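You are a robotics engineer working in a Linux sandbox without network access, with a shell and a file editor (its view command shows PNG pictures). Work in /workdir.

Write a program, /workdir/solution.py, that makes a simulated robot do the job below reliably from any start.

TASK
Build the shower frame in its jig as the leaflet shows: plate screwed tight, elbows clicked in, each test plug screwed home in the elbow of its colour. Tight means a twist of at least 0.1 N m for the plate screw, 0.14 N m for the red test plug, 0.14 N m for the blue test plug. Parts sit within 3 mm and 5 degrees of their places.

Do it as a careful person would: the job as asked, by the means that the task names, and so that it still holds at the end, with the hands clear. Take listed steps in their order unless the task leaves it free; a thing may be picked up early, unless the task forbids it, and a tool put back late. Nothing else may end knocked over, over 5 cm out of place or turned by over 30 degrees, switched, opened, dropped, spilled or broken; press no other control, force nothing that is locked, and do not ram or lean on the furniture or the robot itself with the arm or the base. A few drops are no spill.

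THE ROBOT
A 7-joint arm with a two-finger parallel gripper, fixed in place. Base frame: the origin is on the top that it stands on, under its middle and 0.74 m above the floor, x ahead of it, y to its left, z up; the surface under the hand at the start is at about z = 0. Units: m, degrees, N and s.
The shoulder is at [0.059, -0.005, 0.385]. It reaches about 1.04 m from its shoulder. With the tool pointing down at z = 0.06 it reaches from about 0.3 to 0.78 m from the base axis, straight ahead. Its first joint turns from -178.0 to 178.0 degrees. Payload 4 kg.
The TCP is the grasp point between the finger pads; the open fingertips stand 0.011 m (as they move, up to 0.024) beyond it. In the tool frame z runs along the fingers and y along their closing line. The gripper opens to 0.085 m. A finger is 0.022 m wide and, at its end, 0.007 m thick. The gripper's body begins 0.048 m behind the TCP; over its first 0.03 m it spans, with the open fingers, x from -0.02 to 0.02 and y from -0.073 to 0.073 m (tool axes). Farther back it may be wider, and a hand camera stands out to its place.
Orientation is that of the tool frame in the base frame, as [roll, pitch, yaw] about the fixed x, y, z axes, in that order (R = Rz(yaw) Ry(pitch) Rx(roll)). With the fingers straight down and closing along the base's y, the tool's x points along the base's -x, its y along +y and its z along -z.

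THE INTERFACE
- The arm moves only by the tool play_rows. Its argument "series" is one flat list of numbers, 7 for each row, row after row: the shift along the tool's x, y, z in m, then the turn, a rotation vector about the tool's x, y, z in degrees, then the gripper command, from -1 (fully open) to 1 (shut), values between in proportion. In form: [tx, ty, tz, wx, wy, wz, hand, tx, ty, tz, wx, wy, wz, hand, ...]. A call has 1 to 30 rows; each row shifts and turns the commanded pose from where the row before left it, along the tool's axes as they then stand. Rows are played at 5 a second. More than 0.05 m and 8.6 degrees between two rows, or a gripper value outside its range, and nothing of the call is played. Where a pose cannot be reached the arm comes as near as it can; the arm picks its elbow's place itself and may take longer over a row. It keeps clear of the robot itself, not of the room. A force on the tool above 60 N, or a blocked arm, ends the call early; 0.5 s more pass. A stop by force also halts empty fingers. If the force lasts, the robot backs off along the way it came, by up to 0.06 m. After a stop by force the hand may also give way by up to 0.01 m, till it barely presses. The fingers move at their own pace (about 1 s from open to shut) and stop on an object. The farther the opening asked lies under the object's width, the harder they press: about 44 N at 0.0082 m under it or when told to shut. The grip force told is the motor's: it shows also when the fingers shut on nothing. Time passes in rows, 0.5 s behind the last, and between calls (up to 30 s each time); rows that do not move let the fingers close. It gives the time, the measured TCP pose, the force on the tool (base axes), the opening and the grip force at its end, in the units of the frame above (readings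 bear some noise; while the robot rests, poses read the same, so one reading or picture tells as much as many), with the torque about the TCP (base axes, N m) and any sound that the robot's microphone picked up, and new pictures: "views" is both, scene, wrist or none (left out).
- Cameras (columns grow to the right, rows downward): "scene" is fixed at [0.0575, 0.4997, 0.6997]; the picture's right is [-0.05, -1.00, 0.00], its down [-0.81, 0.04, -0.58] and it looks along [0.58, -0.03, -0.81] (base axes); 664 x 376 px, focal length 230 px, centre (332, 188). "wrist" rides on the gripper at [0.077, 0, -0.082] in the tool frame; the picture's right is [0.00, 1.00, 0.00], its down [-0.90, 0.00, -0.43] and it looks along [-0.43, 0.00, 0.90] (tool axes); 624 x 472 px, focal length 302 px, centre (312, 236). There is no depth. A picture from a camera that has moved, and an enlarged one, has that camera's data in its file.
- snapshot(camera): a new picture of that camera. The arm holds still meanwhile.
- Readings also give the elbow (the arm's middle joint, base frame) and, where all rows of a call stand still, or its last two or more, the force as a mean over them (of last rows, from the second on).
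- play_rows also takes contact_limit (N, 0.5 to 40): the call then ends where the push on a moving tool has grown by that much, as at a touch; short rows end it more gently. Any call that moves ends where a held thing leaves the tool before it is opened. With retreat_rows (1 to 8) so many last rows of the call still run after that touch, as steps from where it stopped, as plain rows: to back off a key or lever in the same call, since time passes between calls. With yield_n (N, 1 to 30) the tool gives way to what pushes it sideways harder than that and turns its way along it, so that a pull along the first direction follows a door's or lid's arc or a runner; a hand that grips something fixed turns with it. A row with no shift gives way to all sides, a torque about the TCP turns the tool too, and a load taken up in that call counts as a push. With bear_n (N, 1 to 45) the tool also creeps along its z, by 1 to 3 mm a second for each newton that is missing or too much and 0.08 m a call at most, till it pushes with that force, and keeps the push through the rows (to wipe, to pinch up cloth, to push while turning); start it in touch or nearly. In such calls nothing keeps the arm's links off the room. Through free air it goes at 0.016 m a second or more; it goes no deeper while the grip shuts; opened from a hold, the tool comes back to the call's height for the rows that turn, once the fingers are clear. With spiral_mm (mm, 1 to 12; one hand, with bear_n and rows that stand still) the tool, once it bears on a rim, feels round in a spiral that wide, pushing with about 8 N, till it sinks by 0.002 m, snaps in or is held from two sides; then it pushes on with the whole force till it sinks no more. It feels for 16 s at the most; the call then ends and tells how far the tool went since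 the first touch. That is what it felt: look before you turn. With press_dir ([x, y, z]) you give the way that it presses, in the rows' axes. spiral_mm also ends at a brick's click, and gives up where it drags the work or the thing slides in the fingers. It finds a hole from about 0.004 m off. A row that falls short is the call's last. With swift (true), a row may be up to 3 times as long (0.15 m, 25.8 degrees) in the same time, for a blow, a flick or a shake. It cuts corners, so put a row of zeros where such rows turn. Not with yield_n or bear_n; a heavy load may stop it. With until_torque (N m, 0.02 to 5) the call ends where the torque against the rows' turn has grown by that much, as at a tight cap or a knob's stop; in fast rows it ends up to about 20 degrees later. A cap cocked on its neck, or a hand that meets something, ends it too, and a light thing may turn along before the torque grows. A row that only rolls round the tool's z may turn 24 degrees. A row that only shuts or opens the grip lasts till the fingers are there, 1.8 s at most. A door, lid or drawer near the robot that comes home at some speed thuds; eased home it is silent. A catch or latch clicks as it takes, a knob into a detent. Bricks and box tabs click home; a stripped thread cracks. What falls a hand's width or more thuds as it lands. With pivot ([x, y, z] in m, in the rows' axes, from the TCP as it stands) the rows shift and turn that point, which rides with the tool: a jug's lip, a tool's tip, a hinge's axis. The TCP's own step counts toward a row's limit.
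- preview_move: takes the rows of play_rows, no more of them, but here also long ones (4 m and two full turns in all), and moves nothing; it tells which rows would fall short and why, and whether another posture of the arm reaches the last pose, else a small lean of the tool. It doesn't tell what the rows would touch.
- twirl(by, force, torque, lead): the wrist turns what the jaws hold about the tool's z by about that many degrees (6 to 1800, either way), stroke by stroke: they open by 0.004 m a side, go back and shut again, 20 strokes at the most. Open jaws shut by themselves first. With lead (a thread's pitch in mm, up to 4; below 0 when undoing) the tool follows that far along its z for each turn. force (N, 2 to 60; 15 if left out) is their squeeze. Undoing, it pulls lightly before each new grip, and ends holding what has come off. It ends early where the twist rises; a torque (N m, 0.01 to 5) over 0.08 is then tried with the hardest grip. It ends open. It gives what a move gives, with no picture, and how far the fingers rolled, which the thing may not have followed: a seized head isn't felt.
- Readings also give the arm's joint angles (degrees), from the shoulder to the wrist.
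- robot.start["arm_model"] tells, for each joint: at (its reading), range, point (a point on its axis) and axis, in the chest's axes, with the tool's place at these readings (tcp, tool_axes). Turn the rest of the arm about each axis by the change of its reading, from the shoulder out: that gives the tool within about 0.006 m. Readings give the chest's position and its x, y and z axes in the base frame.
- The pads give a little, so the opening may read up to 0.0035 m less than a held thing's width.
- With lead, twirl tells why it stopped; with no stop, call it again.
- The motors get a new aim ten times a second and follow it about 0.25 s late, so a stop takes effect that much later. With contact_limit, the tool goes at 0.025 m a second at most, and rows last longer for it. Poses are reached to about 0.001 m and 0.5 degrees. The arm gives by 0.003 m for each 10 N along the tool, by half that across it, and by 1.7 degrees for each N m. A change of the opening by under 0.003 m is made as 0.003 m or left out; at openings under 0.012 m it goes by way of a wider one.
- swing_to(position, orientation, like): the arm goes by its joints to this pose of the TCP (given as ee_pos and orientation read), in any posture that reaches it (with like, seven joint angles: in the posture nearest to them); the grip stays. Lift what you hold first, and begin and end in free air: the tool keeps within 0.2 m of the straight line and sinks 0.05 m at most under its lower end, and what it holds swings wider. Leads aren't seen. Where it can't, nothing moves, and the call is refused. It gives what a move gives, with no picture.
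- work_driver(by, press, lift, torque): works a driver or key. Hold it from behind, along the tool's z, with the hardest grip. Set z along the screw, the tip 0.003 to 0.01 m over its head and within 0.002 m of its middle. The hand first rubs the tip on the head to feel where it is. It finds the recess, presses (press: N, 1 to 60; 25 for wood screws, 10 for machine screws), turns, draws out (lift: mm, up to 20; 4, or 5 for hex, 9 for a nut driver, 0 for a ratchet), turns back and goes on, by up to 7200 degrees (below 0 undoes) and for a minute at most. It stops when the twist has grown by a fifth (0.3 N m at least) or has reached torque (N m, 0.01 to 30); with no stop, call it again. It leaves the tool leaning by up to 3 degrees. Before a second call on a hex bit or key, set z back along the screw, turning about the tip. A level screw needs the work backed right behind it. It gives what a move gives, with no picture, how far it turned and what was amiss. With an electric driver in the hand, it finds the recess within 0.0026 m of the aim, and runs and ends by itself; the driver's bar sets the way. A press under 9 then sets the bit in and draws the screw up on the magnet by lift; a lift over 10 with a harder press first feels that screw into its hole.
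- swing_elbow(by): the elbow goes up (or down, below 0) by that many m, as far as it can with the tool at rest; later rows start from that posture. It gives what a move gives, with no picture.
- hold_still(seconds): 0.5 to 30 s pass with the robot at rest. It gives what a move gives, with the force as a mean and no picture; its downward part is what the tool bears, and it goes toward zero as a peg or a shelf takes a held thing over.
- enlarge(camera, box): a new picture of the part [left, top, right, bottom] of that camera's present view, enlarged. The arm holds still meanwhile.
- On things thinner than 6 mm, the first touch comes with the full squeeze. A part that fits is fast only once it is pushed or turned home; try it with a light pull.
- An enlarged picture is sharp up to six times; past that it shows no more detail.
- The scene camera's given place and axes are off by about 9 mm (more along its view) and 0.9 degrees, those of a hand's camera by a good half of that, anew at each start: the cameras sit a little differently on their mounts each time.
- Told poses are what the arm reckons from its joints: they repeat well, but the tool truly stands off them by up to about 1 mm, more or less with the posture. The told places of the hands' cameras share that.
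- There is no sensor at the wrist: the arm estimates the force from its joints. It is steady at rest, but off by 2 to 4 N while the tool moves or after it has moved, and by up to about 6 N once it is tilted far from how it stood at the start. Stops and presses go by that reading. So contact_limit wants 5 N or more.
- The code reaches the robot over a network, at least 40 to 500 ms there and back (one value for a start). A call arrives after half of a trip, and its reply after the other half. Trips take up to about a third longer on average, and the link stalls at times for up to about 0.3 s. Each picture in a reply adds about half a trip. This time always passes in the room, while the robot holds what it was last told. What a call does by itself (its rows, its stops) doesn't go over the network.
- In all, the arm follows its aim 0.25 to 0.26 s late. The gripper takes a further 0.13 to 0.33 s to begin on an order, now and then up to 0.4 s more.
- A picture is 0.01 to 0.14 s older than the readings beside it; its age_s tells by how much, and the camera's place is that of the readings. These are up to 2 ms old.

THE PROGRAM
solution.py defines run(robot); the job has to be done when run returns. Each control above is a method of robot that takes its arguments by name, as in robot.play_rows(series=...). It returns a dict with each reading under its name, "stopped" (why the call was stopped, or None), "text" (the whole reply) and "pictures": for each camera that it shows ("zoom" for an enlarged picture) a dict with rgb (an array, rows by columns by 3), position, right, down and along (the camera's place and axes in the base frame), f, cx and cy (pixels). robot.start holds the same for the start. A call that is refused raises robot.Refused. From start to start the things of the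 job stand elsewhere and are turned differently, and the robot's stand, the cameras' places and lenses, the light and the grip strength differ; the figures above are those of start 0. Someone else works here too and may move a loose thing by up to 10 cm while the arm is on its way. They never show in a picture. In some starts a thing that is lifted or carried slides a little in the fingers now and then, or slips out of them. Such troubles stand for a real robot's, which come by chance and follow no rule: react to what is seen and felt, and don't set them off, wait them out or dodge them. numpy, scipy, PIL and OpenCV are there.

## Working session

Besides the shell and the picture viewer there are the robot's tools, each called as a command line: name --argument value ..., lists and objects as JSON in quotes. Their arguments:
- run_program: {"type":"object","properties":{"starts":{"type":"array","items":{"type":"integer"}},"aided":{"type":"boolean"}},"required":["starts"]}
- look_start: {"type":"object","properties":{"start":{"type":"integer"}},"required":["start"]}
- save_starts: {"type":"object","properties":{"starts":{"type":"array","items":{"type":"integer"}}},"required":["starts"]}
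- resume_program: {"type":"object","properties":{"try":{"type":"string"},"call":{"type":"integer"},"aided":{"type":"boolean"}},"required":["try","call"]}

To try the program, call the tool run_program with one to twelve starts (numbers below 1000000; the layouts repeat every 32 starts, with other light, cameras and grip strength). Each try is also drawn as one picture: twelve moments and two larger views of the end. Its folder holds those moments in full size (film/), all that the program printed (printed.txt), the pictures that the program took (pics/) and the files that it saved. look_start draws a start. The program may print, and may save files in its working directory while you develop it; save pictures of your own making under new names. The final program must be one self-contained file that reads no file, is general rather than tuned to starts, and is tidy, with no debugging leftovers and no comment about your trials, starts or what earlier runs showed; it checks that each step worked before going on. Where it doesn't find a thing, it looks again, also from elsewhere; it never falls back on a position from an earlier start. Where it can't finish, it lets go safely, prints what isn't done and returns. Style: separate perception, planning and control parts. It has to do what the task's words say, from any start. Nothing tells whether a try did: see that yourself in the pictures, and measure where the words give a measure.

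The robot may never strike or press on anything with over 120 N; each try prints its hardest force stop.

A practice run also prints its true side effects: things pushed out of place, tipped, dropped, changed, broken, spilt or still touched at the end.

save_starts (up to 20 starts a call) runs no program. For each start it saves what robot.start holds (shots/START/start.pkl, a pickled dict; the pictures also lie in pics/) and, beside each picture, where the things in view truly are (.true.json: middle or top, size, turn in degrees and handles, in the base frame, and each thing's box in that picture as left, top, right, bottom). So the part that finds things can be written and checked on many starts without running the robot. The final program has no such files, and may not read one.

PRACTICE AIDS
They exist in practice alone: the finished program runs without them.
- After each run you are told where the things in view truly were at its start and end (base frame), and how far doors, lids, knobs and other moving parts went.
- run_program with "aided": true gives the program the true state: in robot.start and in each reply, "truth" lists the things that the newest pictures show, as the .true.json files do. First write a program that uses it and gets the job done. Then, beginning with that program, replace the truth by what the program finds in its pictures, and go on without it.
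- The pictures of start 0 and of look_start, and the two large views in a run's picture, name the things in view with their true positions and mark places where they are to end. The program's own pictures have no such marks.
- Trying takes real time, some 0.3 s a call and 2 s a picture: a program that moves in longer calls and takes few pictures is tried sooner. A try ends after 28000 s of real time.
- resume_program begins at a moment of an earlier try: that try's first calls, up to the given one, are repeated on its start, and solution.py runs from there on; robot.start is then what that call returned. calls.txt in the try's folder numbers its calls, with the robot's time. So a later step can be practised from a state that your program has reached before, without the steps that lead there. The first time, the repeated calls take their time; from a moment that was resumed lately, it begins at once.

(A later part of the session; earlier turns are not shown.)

View /tmp/a.png

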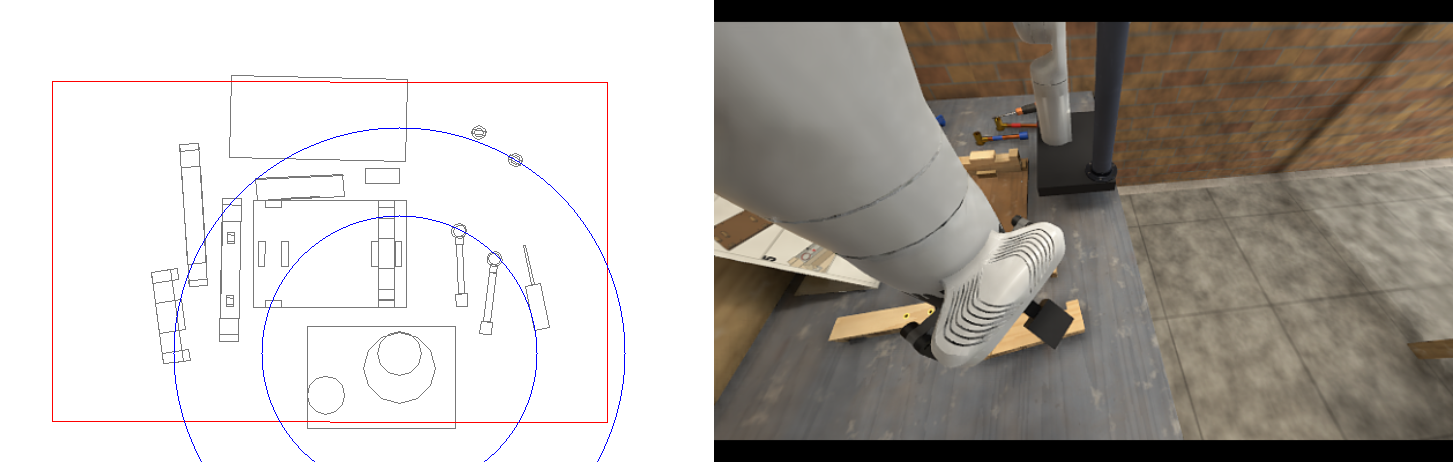

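```bash
cd /workdir; wc -l src/*.py dev/*.py; cat src/40_planning.py
```

```text
   231 src/10_geometry.py
   159 src/20_parts.py
    50 src/22_patterns.py
   240 src/30_perception.py
   114 src/32_finding.py
   118 src/33_tumbled.py
   136 src/34_scene.py
   326 src/40_planning.py
   114 src/42_grasps.py
   110 src/50_control.py
   378 src/60_skills.py
   360 src/70_job.py
    28 dev/D.py
     6 dev/F.py
    41 dev/S.py
    62 dev/ba0.py
    11 dev/build.py
    13 dev/e1.py
    40 dev/e10.py
    34 dev/e11.py
    67 dev/e12.py
     4 dev/e13.py
    28 dev/e14.py
     9 dev/e15.py
    11 dev/e16.py
    23 dev/e2.py
    30 dev/e3.py
    39 dev/e4.py
    24 dev/e5.py
    16 dev/e6.py
    18 dev/e7.py
    17 dev/e8.py
    28 dev/e9.py
     9 dev/ed.py
    61 dev/fake.py
   109 dev/hook.py
    18 dev/inject.py
    35 dev/kin0.py
    51 dev/lib0.py
    62 dev/m1.py
    29 dev/m2.py
    33 dev/m3.py
    25 dev/m4.py
    15 dev/mont.py
    99 dev/p0.py
    16 dev/st.py
    18 dev/t1.py
    18 dev/t10.py
     7 dev/t11.py
    15 dev/t12.py
    11 dev/t13.py
     8 dev/t14.py
     5 dev/t15.py
    12 dev/t16.py
    10 dev/t17.py
    15 dev/t18.py
    17 dev/t19.py
    12 dev/t2.py
    18 dev/t20.py
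    10 dev/t21.py
    12 dev/t22.py
    22 dev/t23.py
     9 dev/t24.py
     8 dev/t25.py
    15 dev/t26.py
    14 dev/t27.py
    12 dev/t3.py
    11 dev/t3b.py
    11 dev/t4.py
    26 dev/t5.py
    18 dev/t6.py
    15 dev/t7.py
    13 dev/t7b.py
    15 dev/t8.py
     4 dev/t9.py
  3828 total


# =============================================================================
# Planning: what the arm can reach, what the hand would hit, and ways between poses
# =============================================================================

FULL_OPENING = 0.085


def paced(poses, step):
    """Rows along a chain of poses that start and end gently, at most step metres each."""
    costs = [1e-9]
    for a, b in zip(poses, poses[1:]):
        distance, angle = gap(a, b)
        rolled = angle_between(a[:3, 2], b[:3, 2]) < 0.05 and distance < 0.01 * MM
        costs.append(max(distance / step, angle / (16 if rolled else min(8, 300 * step)), 1e-9))
    marks = np.cumsum(costs)
    count = int(np.ceil(marks[-1] + 2))
    speed = np.minimum(1, np.minimum(np.arange(count) + 1, count - np.arange(count)) / 3)
    rows = []
    for mark in np.cumsum(speed) / speed.sum() * marks[-1]:
        i = int(np.clip(np.searchsorted(marks, mark), 1, len(poses) - 1))
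        rows.append(blend(poses[i - 1], poses[i], np.clip(1 - (marks[i] - mark) / costs[i], 0, 1)))
    return rows


class Reach:
    """The arm as two links between the shoulder and the wrist, and the hand beyond that."""

    def __init__(self, start):
        model = start["arm_model"]
        points = np.array(model["point"]) + start["chest position"]
        self.shoulder = np.r_[points[0, :2], points[1, 2]]
        self.upper = np.linalg.norm(points[3] - points[1])
        self.fore = np.linalg.norm(points[5] - points[3])
        self.hand = np.linalg.norm(np.array(model["tcp"]) - model["point"][5])

    def azimuth(self, point):
        return heading(point - self.shoulder)

    def polar(self, radius, azimuth, height, roll=0.0, lean=(0.0, 0.0)):
        """A pose as the first joint sees it. The hand points down, but for a lean round the radius and across it."""
        return (flat(*self.shoulder[:2], height, azimuth) @ twist([radius, 0, 0, *np.radians(lean), 0])
                @ tool_down((0, 0, 0), roll))

    def at_radius(self, pose, radius):
        outward = (pose[:3, 3] - self.shoulder) * (1, 1, 0)
        return shift(*(radius * unit(outward) - outward)) @ pose

    def pose_of(self, joints):
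        """About the pose of the tool at some joint angles."""
        pose = shift(*self.shoulder) @ turn(EZ, joints[0])
        for length, bend, spin in zip((self.upper, self.fore, self.hand), joints[1::2], joints[2::2]):
            pose = pose @ turn(EY, bend) @ shift(z=length) @ turn(EZ, -spin)
        return pose @ turn(EZ, 180)

    def posture(self, pose, like=None):
        """About the joint angles for a pose with the elbow up, and the places of elbow and wrist; None out of reach.

        The wrist has two ways to stand: it takes the one nearer to like, or else the one farther from its ends.
        """
        wrist = pose[:3, 3] - self.hand * pose[:3, 2]
        offset = wrist - self.shoulder
        span = np.linalg.norm(offset)
        cosine = (span ** 2 - self.upper ** 2 - self.fore ** 2) / (2 * self.upper * self.fore)
        if not np.cos(np.radians(142)) < cosine < np.cos(np.radians(16)):
            return None
        fold = np.arccos(cosine)
        lean = np.arccos(offset[2] / span) - np.arctan2(self.fore * np.sin(fold), self.upper + self.fore * cosine)
        upper = turn(EZ, heading(offset)) @ turn(EY, np.degrees(lean))
        hand = inv(upper @ turn(EY, np.degrees(fold))) @ pose @ turn(EZ, 180)
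        side, bend = heading(hand[:3, 2]), np.degrees(np.arccos(np.clip(hand[2, 2], -1, 1)))
        roll = heading((turn(EY, -bend) @ turn(EZ, -side) @ hand)[:3, 0])
        ways = wrap(np.array([(-side, bend, -roll), (180 - side, -bend, 180 - roll)]))
        way = ways[np.abs(ways - (0 if like is None else like[4:])).max(1).argmin()]
        joints = np.r_[heading(offset), np.degrees(lean), 0, np.degrees(fold), way]
        return joints, self.shoulder + self.upper * upper[:3, 2], wrist

    def carry_on(self, joints, poses):
        """The joint angles to which some come as the tool goes along a chain of poses."""
        for pose in sampled(poses)[1:]:
            joints = self.posture(pose, joints)[0]
        return joints

    def sweep(self, a, b):
        """The poses that the tool passes as the joints go evenly from one set of angles to another."""
        return [self.pose_of(joints) for joints in np.linspace(a, b, 2 + int(np.abs(b - a) @ (4, 4, 2, 3, 2, 2, 1) / 12))]

    def detours(self, a, b):
        """Chains of joint angles from one set to another: by way of other radii, or with the arm drawn up."""
        for radius in (0.42, 0.34, 0.5):
            stops = [self.posture(self.at_radius(self.pose_of(end), radius), end) for end in (a, b)]
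            if all(stops):
                yield [a, stops[0][0], stops[1][0], b]
        for lean in (12, 0, -12):
            yield [a, *(np.r_[self.azimuth(self.pose_of(end)[:3, 3]), lean, 0, 134, end[4], np.clip(end[5], -25, 25), end[6]]
                        for end in (a, b)), b]

    def hops(self, a, b):
        """Joint angles at which to pause between two sets, so that the tool neither sags nor swings wide."""
        points = np.array([pose[:3, 3] for pose in self.sweep(a, b)])
        if (np.linalg.norm(points - np.linspace(points[0], points[-1], len(points)), axis=1).max() < 0.12
                and points[:, 2].min() > points[[0, -1], 2].min() - 0.03):
            return [b]
        return self.hops(a, (a + b) / 2) + self.hops((a + b) / 2, b)

    def strain(self, pose):
        """How awkward a pose is: about 0 if easy, 1 if near a limit, infinite if out of reach."""
        posture = self.posture(pose)
        if posture is None:
            return np.inf
        azimuth, _, _, fold, side, bend, roll = posture[0]
        winding = max(abs(wrap(side + roll)), abs(side), abs(roll))
        if winding > 160 or abs(bend) > 108 or abs(azimuth) > 125:
            return np.inf
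        return float(ramp(winding, 90, 160) ** 2 * 3 + ramp(fold, 135, 142) + ramp(fold, 40, 16)
                     + ramp(abs(bend), 85, 108) + ramp(abs(np.sin(np.radians(side)) * bend), 25, 80))


def distance_between(shape, pose, other, other_pose, horizon):
    """About the gap between two shapes, or the horizon if it is wider than that."""
    nearest = horizon
    for a, b, relative in ((shape, other, inv(other_pose) @ pose), (other, shape, inv(pose) @ other_pose)):
        points = apply(relative, a.probes)
        low, high = b.bounds
        if np.any(points.min(0) > high + horizon) or np.any(points.max(0) < low - horizon):
            return horizon
        points = points[np.all((points > low - horizon) & (points < high + horizon), axis=1)]
        if len(points):
            nearest = min(nearest, b.distance(points).min())
    return nearest


class Planner:
    """Chooses grasps, places to look from and ways, among the things of the scene."""

    HORIZON = 0.02

    def __init__(self, reach, scene):
        self.reach, self.scene = reach, scene
        self.failed = []

    def clearance(self, tool, opening, load=None, ignore=(), bench=True):
        """The least gap from the hand, its load and the forearm to all that isn't ignored."""
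        scene, posture = self.scene, self.reach.posture(tool)
        if posture is None:
            return -np.inf
        moving = [(hand_shape(round(opening, 3), True), tool)]
        if load:
            moving.append((load.thing.shape, tool @ load.hold))
        standing = scene.bodies(*ignore, load and load.thing)
        if scene.jig.pose is not None:
            standing.append((scene.room, scene.jig.pose))
        gaps = [distance_between(*a, *b, self.HORIZON) for a in moving for b in standing]
        forearm = np.linspace(posture[1], posture[2], 6)
        gaps += [(shape.distance(apply(inv(pose), forearm)) - np.linspace(swing, 0.06, 6)).min() for shape, pose in standing
                 for other, swing in ((scene.room, 0.12), (scene.leaflet.shape, 0.06)) if shape is other]
        if bench:
            gaps += [apply(pose, shape.probes)[:, 2].min() - scene.level for shape, pose in moving]
        return min(gaps)

    def is_free(self, poses, margin, *state, **options):
        return (all(np.isfinite(self.reach.strain(pose)) for pose in poses[1:])
                and all(self.clearance(pose, *state, **options) >= margin for pose in poses))

    def cruising_height(self, tool, opening, load):
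        """The height of the TCP at which the hand and its load pass over anything loose on the bench."""
        lowest = apply(tool, hand_shape(round(opening, 3), True).probes)[:, 2].min()
        if load:
            lowest = min(lowest, apply(tool @ load.hold, load.thing.shape.probes)[:, 2].min())
        return self.scene.level + 0.085 + tool[2, 3] - lowest

    def climb(self, pose, height, *state):
        """A chain of poses from a pose up to a height, if need be out from under something."""
        top = shift(z=max(0, height - pose[2, 3])) @ pose
        margin = min(self.clearance(pose, *state) - 1 * MM, 3 * MM)
        outward = unit(pose[:3, 3] * (1, 1, 0))
        for aside in (0, 0.02, 0.04, 0.07, -0.03, -0.06):
            for first in ((0.005, 0.025) if aside else (0,)):
                low = shift(z=min(first, top[2, 3] - pose[2, 3])) @ pose
                chain = [pose, low, shift(*(aside * outward)) @ low, shift(*(aside * outward)) @ top]
                if self.is_free(sampled(chain), margin, *state):
                    return chain
        return None

    def route(self, start, joints, goal, *state):
        """A free way for the hand: a chain of poses up, joint angles to swing through, and a chain of poses down."""
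        reach = self.reach
        floor = max(self.cruising_height(pose, *state) for pose in (start, goal))
        margin = min(0.015, *(self.clearance(pose, *state) - 1 * MM for pose in (start, goal)))
        if (np.all(np.less(gap(start, goal), (0.06, 20))) and self.is_free(sampled([start, goal]), margin, *state)
                and np.abs(reach.posture(goal, joints)[0][4:]).max() < 160):
            return [start], [], [start, goal]
        for rise, direct in sorted(itertools.product((0, 0.02, 0.04, 0.07, 0.1, 0.15, 0.22), (True, False)),
                                   key=lambda option: option[0] - 0.11 * option[1]):
            up, down = self.climb(start, floor + rise, *state), self.climb(goal, floor + rise, *state)
            if up is None or down is None or reach.posture(goal) is None:
                continue
            room = np.clip(min(self.clearance(leg[-1], *state) for leg in (up, down)) - 5 * MM, 4 * MM, 0.015)
            ends = reach.carry_on(joints, up), reach.carry_on(reach.posture(goal)[0], down)
            for stops in [ends] if direct else reach.detours(*ends):
                arcs = [reach.sweep(a, b) for a, b in zip(stops, stops[1:])]
                drift = np.linspace((up[-1] - arcs[0][0])[:3, 3], 0, len(arcs[0]))
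                arc = [shift(*off) @ pose for off, pose in zip(drift, arcs[0])] + sum(arcs[1:], [])
                if (all(pose[2, 3] > self.cruising_height(pose, *state) - 0.015 for pose in arc)
                        and all(self.clearance(pose, *state) > room for pose in arc)):
                    return up, [hop for a, b in zip(stops, stops[1:]) for hop in reach.hops(a, b)], down[::-1]
        raise NoWay("found no free way for the hand")

    def viewpoints(self, point, distance, near, mount):
        """Poses from which the camera sees a point from above, those nearest to a given pose first."""
        options = []
        azimuth = self.reach.azimuth(point)
        leans = ((0, 0), (0, -20), (0, 20), (0, -40), (24, 0), (-24, 0))
        for roll, lean in itertools.product(range(-120, 121, 30), leans):
            tool = self.reach.polar(0.4, azimuth, 0, roll, lean)
            tool[:3, 3] = point - tool[:3, :3] @ (mount[:3, 3] + distance * turn(EY, -17)[:3, 2])
            cost = self.effort(tool) + np.hypot(*lean) / 25 + gap(near, tool)[1] / 120
            options.append((cost, len(options), tool))
        return (tool for cost, _, tool in sorted(options)
                if np.isfinite(cost) and self.clearance(tool, FULL_OPENING) > 0.015)

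    def effort(self, tool):
        """How awkward it is to work at a pose and to rise from it; more so where the like has failed before."""
        if tool[2, 2] > -0.5:
            return np.inf
        failures = sum(gap(tool, other)[0] < 8 * MM and np.abs(np.diag(inv(other) @ tool)[:3]).min() > 0.985
                       for other in self.failed)
        return max(self.reach.strain(tool), min(3, 0.5 * self.reach.strain(shift(z=0.08) @ tool))) + 2 * failures

    def choose(self, thing, grasps, seats, limit=np.inf):
        """The easiest grasp with which a thing can be taken and put on one of its seats: (grasp, seat, opening)."""
        options = []
        for grasp in grasps:
            cost = grasp.cost + self.effort(grasp.on(thing))
            if cost < limit:
                options += [(cost + self.effort(seat @ grasp.tool), len(options) + i, grasp, seat)
                            for i, seat in enumerate(seats)]
        best, rooms = None, {}
        for cost, _, grasp, seat in sorted(options):
            if cost >= limit:
                break
            for spare in grasp.spares:
                opening = min(grasp.width + 2 * spare, FULL_OPENING)
                if (id(grasp), spare) not in rooms:
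                    rooms[id(grasp), spare] = self.room_for(thing, grasp.on(thing), grasp.width, opening)
                room = rooms[id(grasp), spare]
                if room > 0.7 * MM:
                    room = min(room, self.room_for(thing, seat @ grasp.tool, grasp.width, min(opening, grasp.width + 8 * MM)))
                total = cost + 3 * ramp(min(room, spare), 5 * MM, 0) ** 2
                if room > 0.7 * MM and total < limit:
                    best, limit = (grasp, seat, opening), total
        return best

    def righting(self, thing, tool, width):
        """How to let a thing go so that it ends on its foot, if the hand allows: a cost and its pose over z = 0."""
        hand = apply(tool, hand_shape(round(min(width + 10 * MM, FULL_OPENING), 3), True).probes)
        ups, back = [thing.pose[2, :3]], -tool[:3, 2]
        if thing not in self.scene.screws:
            across = unit(EZ - back * back[2]) if abs(back[2]) < 0.98 else tool[:3, 1]
            ups = [np.cos(angle) * back + np.sin(angle) * across
                   for angle in np.linspace(0, np.radians(angle_between(back, EZ)), 19) if angle < np.radians(80)]
        options = []
        for up in ups:
            foot = (thing.shape.probes @ up).min()
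            fall = max(0, foot - (hand @ up).min())
            cost = angle_between(up, EZ) / 25 * (len(ups) > 1) + fall / 0.015 + (angle_between(up, back) / 70) ** 2
            options.append((cost, len(options), shift(z=fall - foot) @ stood_on(up)))
        return min(options)[::2]

    def way_to_clear(self, thing, grasps):
        """A grasp with which a badly lying thing can be taken to free bench, and the places for it there."""
        options = []
        for grasp in grasps:
            tool = grasp.on(thing)
            if np.isfinite(self.effort(tool)):
                cost, resting = self.righting(thing, grasp.tool, grasp.width)
                options.append((cost + grasp.cost + self.effort(tool) + 2 * (1 + tool[2, 2]), len(options), grasp, resting))
        for _, _, grasp, resting in sorted(options):
            tool = grasp.on(thing)
            for spare in grasp.spares:
                opening = min(grasp.width + 2 * spare, FULL_OPENING)
                if self.straddles(thing, tool, grasp.width, opening) and self.room_for(thing, tool, grasp.width, opening) > 2 * MM:
                    grasp = grasp._replace(spares=[spare])
                    spots = self.clear_spots(thing, resting, [grasp], thing.middle)
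                    if spots:
                        return grasp, spots
                    break
        raise Trouble(f"found no way to take the {thing.name}")

    def straddles(self, thing, tool, width, opening):
        """Whether the hand gets round a thing and closes on it with nothing but the pads."""
        return all(distance_between(hand_shape(round(wide, 3), True), shift(*rise * way_out(tool)) @ tool,
                                    thing.shape, thing.pose, 5 * MM) > MM
                   for rise, wide in ((0, width + 4 * MM), (0, opening), (0.012, opening), (0.03, opening)))

    def clear_spots(self, thing, resting, grasps, near):
        """Places on free bench for a thing in its resting pose, with room for the grasps, close to it and a point."""
        options, resting = [], shift(*-apply(resting, thing.shape.filling.mean(0))[:2]) @ resting
        for radius, azimuth, yaw in itertools.product((0.33, 0.4, 0.47, 0.54), range(-70, 91, 8), range(0, 360, 30)):
            x, y, _ = apply(turn(EZ, azimuth), (radius, 0, 0)) + self.reach.shoulder
            pose = flat(x, y, self.scene.level, azimuth + yaw) @ resting
            way = np.linalg.norm(pose[:3, 3] - thing.middle) + np.linalg.norm(pose[:3, 3] - near)
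            options.append((2 * way + min(self.effort(pose @ grasp.tool) for grasp in grasps), len(options), pose))
        free = (pose for cost, _, pose in sorted(options) if np.isfinite(cost)
                and self.scene.vacant(apply(pose, thing.shape.probes)[:, :2], thing, margin=0.08).all()
                and all(distance_between(thing.shape, pose, *body, 0.035) >= 0.035 for body in self.scene.bodies(thing))
                and any(self.room_for(thing, pose @ grasp.tool, grasp.width, min(grasp.width + 0.02, FULL_OPENING)) > 0.015
                        for grasp in grasps))
        return list(itertools.islice(free, 12))

    def room_for(self, thing, tool, width, opening):
        """The least gap round the fingers as they come down to a pose and close."""
        if apply(tool, hand_shape(round(width, 3), True).probes)[:, 2].min() < self.scene.level - 2.5 * MM:
            return -np.inf
        return min(self.clearance(shift(*rise * way_out(tool)) @ tool, wide, ignore=[thing], bench=False)
                   for rise, wide in ((0, opening), (0, width), (0.015, opening), (0.04, opening), (0.08, opening)))


def sampled(chain):
    """Poses close enough together along a chain to check it for collisions."""
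    poses = chain[:1]
    for a, b in zip(chain, chain[1:]):
        count = int(np.ceil(max(gap(a, b)[0] / 0.015, gap(a, b)[1] / 5) - 1e-6))
        poses += [blend(a, b, (i + 1) / count) for i in range(count)]
    return poses
```

```bash
cd /workdir; cat src/60_skills.py
```

```text
# =============================================================================
# Skills: looking, finding, picking up and putting down
# =============================================================================

class Looker:
    """Takes the hand about by free ways and keeps the scene up to date."""

    def __init__(self, robot):
        self.arm, self.camera, self.scene = Arm(robot), Camera(), Scene()
        self.reach = Reach(robot.start)
        self.planner = Planner(self.reach, self.scene)
        self.first_picture = robot.start["pictures"]["wrist"]
        self.load, self.overview, self.specks = None, [], []

    def travel(self, goal):
        """Takes the hand to a pose by a free way."""
        arm, step = self.arm, 0.03 if self.load else 0.042
        for _ in range(6):
            up, hops, down = self.planner.route(arm.aim, arm.joints, goal, arm.opening, self.load)
            if gap(up[0], up[-1])[0] > 5 * MM:
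                arm.follow(paced(up, step))
                self.check_load()
                continue
            there = all(self.hop(joints) for joints in hops)
            if there and np.any(np.greater(gap(down[0], goal), (0.01 * MM, 0.01))):
                there = arm.follow(paced(down, step), rest=2)
            self.check_load()
            if there:
                return arm.trust_readings()
        raise Trouble(f"the arm didn't get through: {arm.stopped or 'it fell short'}")

    def hop(self, joints):
        """Swings the arm into a posture or, if that is refused, takes the tool along the same way by rows."""
        arm, reach = self.arm, self.reach
        try:
            return arm.swing(reach.pose_of(joints), joints)
        except arm.robot.Refused:
            return arm.follow(paced([arm.aim, *reach.sweep(arm.joints, joints)[1:]], 0.03), rest=2)

    def visit(self, spots):
        """Takes the open hand to the first of some poses to which there is a free way."""
        self.arm.grip(FULL_OPENING)
        for spot in itertools.islice(spots, 8):
            with contextlib.suppress(NoWay):
                return self.travel(spot)
        raise NoWay("found no place to look from")

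    def check_load(self):
        if self.load and self.arm.opening < self.load.width - min(4 * MM, self.load.width / 2):
            thing, hold, _ = self.load
            thing.pose, self.load = self.arm.pose @ hold, None
            thing.pose[2, 3], thing.lost = self.scene.level, True
            raise Trouble(f"the {thing.name} has left the fingers")

    def look(self, point=None, radius=None):
        """A view from where the hand is, enlarged round a point if a radius is given."""
        state = self.arm.pose, self.arm.opening, self.camera, self.load
        box = radius and View(self.first_picture, *state).box_round(point + np.vstack([np.eye(3), -np.eye(3)]) * radius)
        return View(self.arm.picture(box), *state)

    def look_at(self, thing):
        """A view that is enlarged if the thing is small."""
        return self.look() if thing.size > 0.06 else self.look(thing.middle, thing.size / 2 + 8 * MM)

    def look_down_at(self, point, distance, radius=None):
        """A view from about straight over a point."""
        self.visit(self.planner.viewpoints(point, distance, self.arm.aim, self.camera.mount))
        return self.look(point, radius)

    def sweep(self, azimuths, roll, leans):
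        for azimuth, lean in zip(azimuths, itertools.cycle(leans)):
            self.travel(self.reach.polar(0.36, azimuth, 0.36, roll, (lean, -10)))
            self.overview.append(self.look())

    def overlook(self):
        """Sweeps the camera over the whole bench, there and back."""
        scene, self.overview = self.scene, []
        self.arm.grip(FULL_OPENING)
        self.sweep((80, 50, 20, -10), 90, (18, 0))
        jig = scene.jig.pose
        if jig is None:
            matches = scene.chart(self.overview).match(scene.jig.pattern, scene.jig.yaws, scene.vacant, 1)
            jig = matches[0][1] if matches else np.eye(4)
        ahead = heading(jig[:3, 0])
        self.sweep(np.arange(-40, ahead - 71, -30), 90, (0,))
        self.sweep(np.linspace(ahead - 75, min(ahead + 78, 85), 6), -90, (-18, -18, 0, -18, -8, -8))
        return self.overview

    def survey(self):
        """Calibrates the camera and finds the jig and the kit."""
        arm, scene = self.arm, self.scene
        arm.move(shift(z=max(0, 0.36 - arm.pose[2, 3])) @ arm.pose)
        self.overlook()
        scene.level = self.camera.calibrate(self.overview)
        chart = scene.chart(self.overview)
        if not scene.search(chart, scene.jig):
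            raise Trouble("can't find the jig")
        for thing in scene.things:
            if thing.pattern and thing.pose is None:
                scene.search(chart, thing)
        self.specks = scene.specks(chart)
        if all(stud.pose is not None for stud in scene.studs):
            scene.studs.sort(key=lambda stud: stud.pose[:3, 3] @ scene.jig.pose[:3, 1])

    def views_round(self, point, distance, count=3, apart=15):
        """Views of a spot from a few sides, which lie so many degrees apart."""
        views, mount = [], self.camera.mount
        self.arm.grip(FULL_OPENING)
        for spot in self.planner.viewpoints(point, distance, self.arm.aim, mount):
            eye = (spot @ mount)[:3, 3]
            if all(angle_between(eye - point, view.pose[:3, 3] - point) > apart for view in views):
                with contextlib.suppress(NoWay):
                    self.travel(spot)
                    views.append(self.look())
            if len(views) == count:
                break
        if not views:
            raise NoWay("found no place to look from")
        return views

    def hunt(self, thing):
        """Finds a thing that isn't where it was, or whose place isn't known."""
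        last, near = thing.pose, None if thing.pose is None else thing.middle
        thing.pose = None
        try:
            found = self.hunt_screw(thing, near) if thing in self.scene.screws else self.hunt_part(thing, near, last)
        finally:
            thing.lost = thing.pose is None
            thing.pose = last if thing.lost else thing.pose
        if not found:
            raise Trouble(f"can't find the {thing.name}")

    def look_round(self, thing):
        """Sees whether the loose things near one still lie where they did, and finds those that don't."""
        others = [other for other in self.scene.loose_near(thing, 0.2) if not other.lost]
        view = self.look_down_at(thing.middle, 0.33) if others else None
        for other in others:
            found = fit(other.shape, other.pose, [view], (3 * MM, 3 * MM, 0, 0, 0, 2), self.scene.bodies(other))
            if found.count > 50 and found.support < 0.7 * other.sure:
                with contextlib.suppress(Trouble):
                    self.hunt(other)

    def hunt_part(self, thing, near, last):
        """Looks round a point and then all over the bench: for the thing on its foot, and else on any side."""
        scene = self.scene
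        for centre, span in [(near, 0.25)] * (near is not None) + [(scene.jig.pose[:3, 3], 0.7)]:
            views = self.views_round(centre, 0.36, 4) if centre is near else self.overlook()
            if scene.search(scene.chart(views, centre[:2], (span + 0.1, span + 0.1)), thing, 0.68 * (thing.colours is not None)):
                return True
            if centre is near and scene.search_from(views, thing, [last], 0.6):
                return True
            if thing.colours is not None:
                spot = scene.guess(views, thing, centre[:2], span)
                views = self.views_round(spot, 0.19 + 0.45 * thing.size, 5, 28)
                if scene.search_anyhow(views, thing, spot[:2], 0.06 + 0.6 * thing.size):
                    return True
        return False

    def hunt_screw(self, screw, near):
        """Takes a close look at one speck after another."""
        scene = self.scene

        def specks():
            if near is not None:
                yield from scene.specks(scene.chart(self.views_round(near, 0.27), near[:2], (0.2, 0.2)))[:4]
            while self.specks:
                yield self.specks.pop(0)
            yield from scene.specks(scene.chart(self.overlook()))

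        for point in specks():
            with contextlib.suppress(NoWay):
                if scene.vacant(point[None, :2])[0] and scene.search_screw(screw, point, [self.look_down_at(point, 0.17, 0.025)]):
                    return True
        return False

    def refit(self, thing, views, reach, height=1.0, frame=None, tilt=0.0):
        """Corrects a thing's pose, which may be off by reach and height millimetres. Tells whether it showed."""
        others = self.scene.bodies(thing, self.load and self.load.thing)
        slack = (reach * MM, reach * MM, height * MM, tilt, tilt, min(15, np.degrees(2 * reach * MM / thing.size)))
        found = fit(thing.shape, thing.pose, views, slack, others, shift(*thing.middle) if frame is None else frame)
        if found.support > thing.sure and found.count > 30:
            thing.pose = found.pose
            return True
        return False

    def sight(self, thing, tool):
        """Views a thing from near, if it can be done with the hand turned like the given tool pose."""
        distance, mount = 0.15 + 0.5 * thing.size, self.camera.mount
        spots = [shift(*(thing.middle - apply(tool, mount[:3, 3] + scale * distance * turn(EY, -22)[:3, 2]))) @ tool
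                 for scale in (1, 1.15, 0.9, 1.4)]
        self.visit(spot for spot in itertools.chain(spots, self.planner.viewpoints(thing.middle, distance, tool, mount))
                   if self.planner.effort(spot) < 2.5 and self.planner.clearance(spot, FULL_OPENING) > 0.015)
        return self.look_at(thing)


class Handler(Looker):
    """Picks things up and sets them down."""

    def fetch(self, thing, grasps, seats, **how):
        """Takes a thing up for one of the seats, by way of free bench if it lies badly. Returns that seat's number."""
        planner, screw = self.planner, thing in self.scene.screws
        for moved in range(4):
            if thing.pose is None or thing.lost:
                self.hunt(thing)
            self.look_round(thing)
            if planner.choose(thing, grasps, seats, 3 if screw and not moved else np.inf):
                break
            if screw:
                spots = planner.clear_spots(thing, lying_screw(0, 0, 0, 0), grasps[:1], seats[0][:3, 3])
                self.set_down(spots[self.pick(thing, lying_screw_grasps(), spots, **how)])
            else:
                grasp, spots = planner.way_to_clear(thing, tumbled_grasps(thing.name))
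                self.set_down(spots[self.pick(thing, [grasp], spots)])
        return self.pick(thing, grasps, seats, **how)

    def approach(self, thing, grasps, seats):
        """Brings the open fingers over a thing, looking as they go. Returns the grasp, the seat and the way left."""
        def plan():
            choice = self.planner.choose(thing, grasps, seats)
            if choice is None:
                raise Trouble(f"found no way to take the {thing.name}")
            return choice

        for _ in range(3):
            if thing.pose is None or thing.lost:
                self.hunt(thing)
            tilt = 4.0 * (thing not in self.scene.screws and thing.size < 0.1 and angle_between(thing.pose[:3, 2], EZ) > 5)
            thing.lost = not self.refit(thing, [self.sight(thing, plan()[0].on(thing))], 8, 1.5, tilt=tilt)
            if thing.lost:
                continue
            grasp, seat, opening = plan()
            tool, body = grasp.on(thing), apply(thing.pose, thing.shape.probes)
            near = body[np.linalg.norm(body - tool[:3, 3], axis=1) < 0.12]
            rise = (near[:, 2].max() + 0.012 - apply(tool, hand_shape(round(opening, 3)).probes)[:, 2].min()) * way_out(tool)
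            self.arm.grip(opening)
            self.planner.failed.append(tool)
            self.travel(shift(*rise) @ tool)
            thing.lost = not self.refit(thing, [self.look_at(thing)], 3, tilt=tilt)
            if not thing.lost:
                return grasp, seat, rise
        raise Trouble(f"the {thing.name} isn't where it was seen")

    def pick(self, thing, grasps, seats, feel=False, height=0.012):
        """Takes a thing up so that it can go on one of the seats. Returns that seat's number.

        With feel, the fingertips go down till they touch what the thing lies on.
        """
        arm = self.arm
        grasp, seat, rise = self.approach(thing, grasps, seats)
        tool = grasp.on(thing)
        arm.settle(shift(*rise) @ tool)
        if arm.move(shift(z=4 * MM * feel) @ tool, 0.005, contact_limit=9) and feel:
            arm.move(shift(z=-3 * MM) @ tool, 0.0015, contact_limit=6)
            thing.pose[2, 3] += np.clip((arm.pose - tool)[2, 3], -1.5 * MM, 1.5 * MM)
        if (arm.pose - tool)[2, 3] > 3 * MM:
            raise Trouble(f"the fingers met something on their way down to the {thing.name}")
        self.lift(thing, grasp, height)
        self.planner.failed.pop()
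        return [other is seat for other in seats].index(True)

    def lift(self, thing, grasp, height):
        """Shuts the fingers on a thing, raises it a little and sees how it sits."""
        arm = self.arm
        arm.grip(0)
        wider = 2 * MM + 0.035 * abs(grasp.askew[1, 2])
        if not (3 * MM < arm.opening if grasp.rough else -4 * MM < arm.opening - grasp.width < wider):
            raise Trouble(f"the fingers closed to {arm.opening / MM:.0f} mm on the {thing.name}")
        width = 6 * MM if grasp.rough else min(arm.opening, grasp.width)
        self.load = Load(thing, grasp.askew @ inv(arm.pose) @ thing.pose, width)
        arm.move(shift(z=height) @ arm.aim, 0.008, rest=1)
        if not grasp.rough:
            self.weigh_up(self.look_at_load())

    def look_at_load(self):
        self.check_load()
        self.load.thing.pose = self.arm.pose @ self.load.hold
        return self.look_at(self.load.thing)

    def weigh_up(self, view):
        """Sees how the load sits in the fingers, where it may have slid."""
        thing, hold, width = self.load
        pads = view.tool @ shift(z=fingertip(view.opening) - min(0.01, width / 3))

        def settled(pose, slide, sag):
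            return fit(thing.shape, pose, [view], (slide, 1.5 * MM, slide, 1.5, sag, 1.5), frame=pads)

        found = settled(view.tool @ hold, MM, 1.5)
        slid = settled(settled(view.tool @ hold, 2.5 * MM if thing.size < 0.03 else 14 * MM, 10).pose, MM, 1.5)
        found = slid if slid.support > found.support + (0.15 if thing.size < 0.03 else 0.03) else found
        if found.support < thing.sure:
            raise Trouble(f"can't make out the {thing.name} in the fingers")
        self.load = Load(thing, inv(view.tool) @ found.pose, width)

    def straighten(self, tip):
        """Takes a round load to hang along the fingers, its tip where it was seen, if it nearly does."""
        hold = self.load.hold
        if angle_between(hold[:3, 2], -EZ) < 4:
            straight = tool_down((0, 0, 0), heading(hold[:3, 0]))
            self.load = self.load._replace(hold=shift(*(apply(hold, tip) - apply(straight, tip))) @ straight)

    def line_up(self, seat, height, guides, peeks=()):
        """Brings the load to a height over seat(), which follows the guides as they are seen again."""
        views = []
        for peek in peeks:
            spots = [shift(*np.multiply(peek, scale)) @ shift(z=height) @ seat() @ inv(self.load.hold)
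                     for scale in (1, 0.7, 0.4)]
            for spot in [spot for spot in spots if self.planner.is_free([spot, spot], 0.015, self.arm.opening, self.load)][:1]:
                self.travel(spot)
                views.append(self.look())
        self.travel(shift(z=height) @ seat() @ inv(self.load.hold))
        views.append(self.look_at_load())
        self.weigh_up(views[-1])
        for guide in guides:
            self.refit(guide, views, 2, frame=seat() if len(guides) == 1 else None)

    def lower(self, seat, entry, offsets, force=10, above=1.5 * MM, beyond=2.5 * MM):
        """Sets the load on its seat, slowly from the entry height on. Returns the seat as it was felt.

        Where the load is pushed aside on its way it follows that push; where it meets a rim it tries beside it.
        """
        arm, offsets, followed = self.arm, list(offsets), 0
        place = seat @ shift(*(np.array(offsets.pop(0)) * MM))
        while True:
            tool = place @ inv(self.load.hold)
            arm.settle(shift(z=entry) @ tool)
            arm.move(shift(z=-beyond) @ tool, 0.002, contact_limit=force)
            self.check_load()
            left = arm.pose @ self.load.hold - place
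            if left[2, 3] < above:
                return place
            if np.hypot(*left[:2, 3]) > 0.9 * MM and followed < 3:
                place, followed = shift(*(1.3 * left[:2, 3])) @ place, followed + 1
            elif offsets:
                place = seat @ shift(*(np.array(offsets.pop(0)) * MM))
            else:
                raise Trouble(f"the {self.load.thing.name} stays {left[2, 3] / MM:.0f} mm over its seat")

    def let_go(self, spare=4 * MM, rise=0.05):
        """Opens the fingers and rises clear of the load."""
        arm, (thing, hold, _) = self.arm, self.load
        thing.pose, self.load = arm.pose @ hold, None
        arm.grip(min(FULL_OPENING, max(arm.opening + 2 * spare + 2 * MM, 13 * MM)))
        arm.move(shift(*rise * way_out(arm.aim)) @ arm.aim, 0.02, rest=1)

    def put_aside(self):
        """Sets the load down on free bench."""
        thing, hold, width = self.load
        thing.pose = self.arm.pose @ hold
        resting = self.planner.righting(thing, inv(hold), width)[1]
        spots = self.planner.clear_spots(thing, resting, [Grasp(inv(hold), width, (), 0)], thing.middle)
        if not spots:
            raise Trouble(f"found no free place for the {thing.name}")
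        self.set_down(spots[0])

    def set_down(self, spot):
        thing = self.load.thing
        self.travel(shift(z=0.02) @ spot @ inv(self.load.hold))
        self.arm.move(shift(z=-4 * MM) @ spot @ inv(self.load.hold), 0.003, contact_limit=7)
        self.check_load()
        self.let_go()
        thing.lost = thing not in self.scene.screws

    def press_down(self, tool, opening, forces, done):
        """Presses with the fingertips at a pose, harder and harder till done() tells that it is enough."""
        arm = self.arm
        arm.grip(opening)
        self.travel(shift(z=0.012) @ tool)
        if not arm.move(shift(z=-5 * MM) @ tool, 0.002, contact_limit=6):
            for force in forces:
                if not done():
                    arm.bear(force)
            if not done():
                arm.move(shift(z=-2.5 * MM) @ arm.aim, 0.001, rest=2)
            arm.bear(2)
        arm.move(shift(z=0.04) @ arm.aim, 0.01)
        return done()
```

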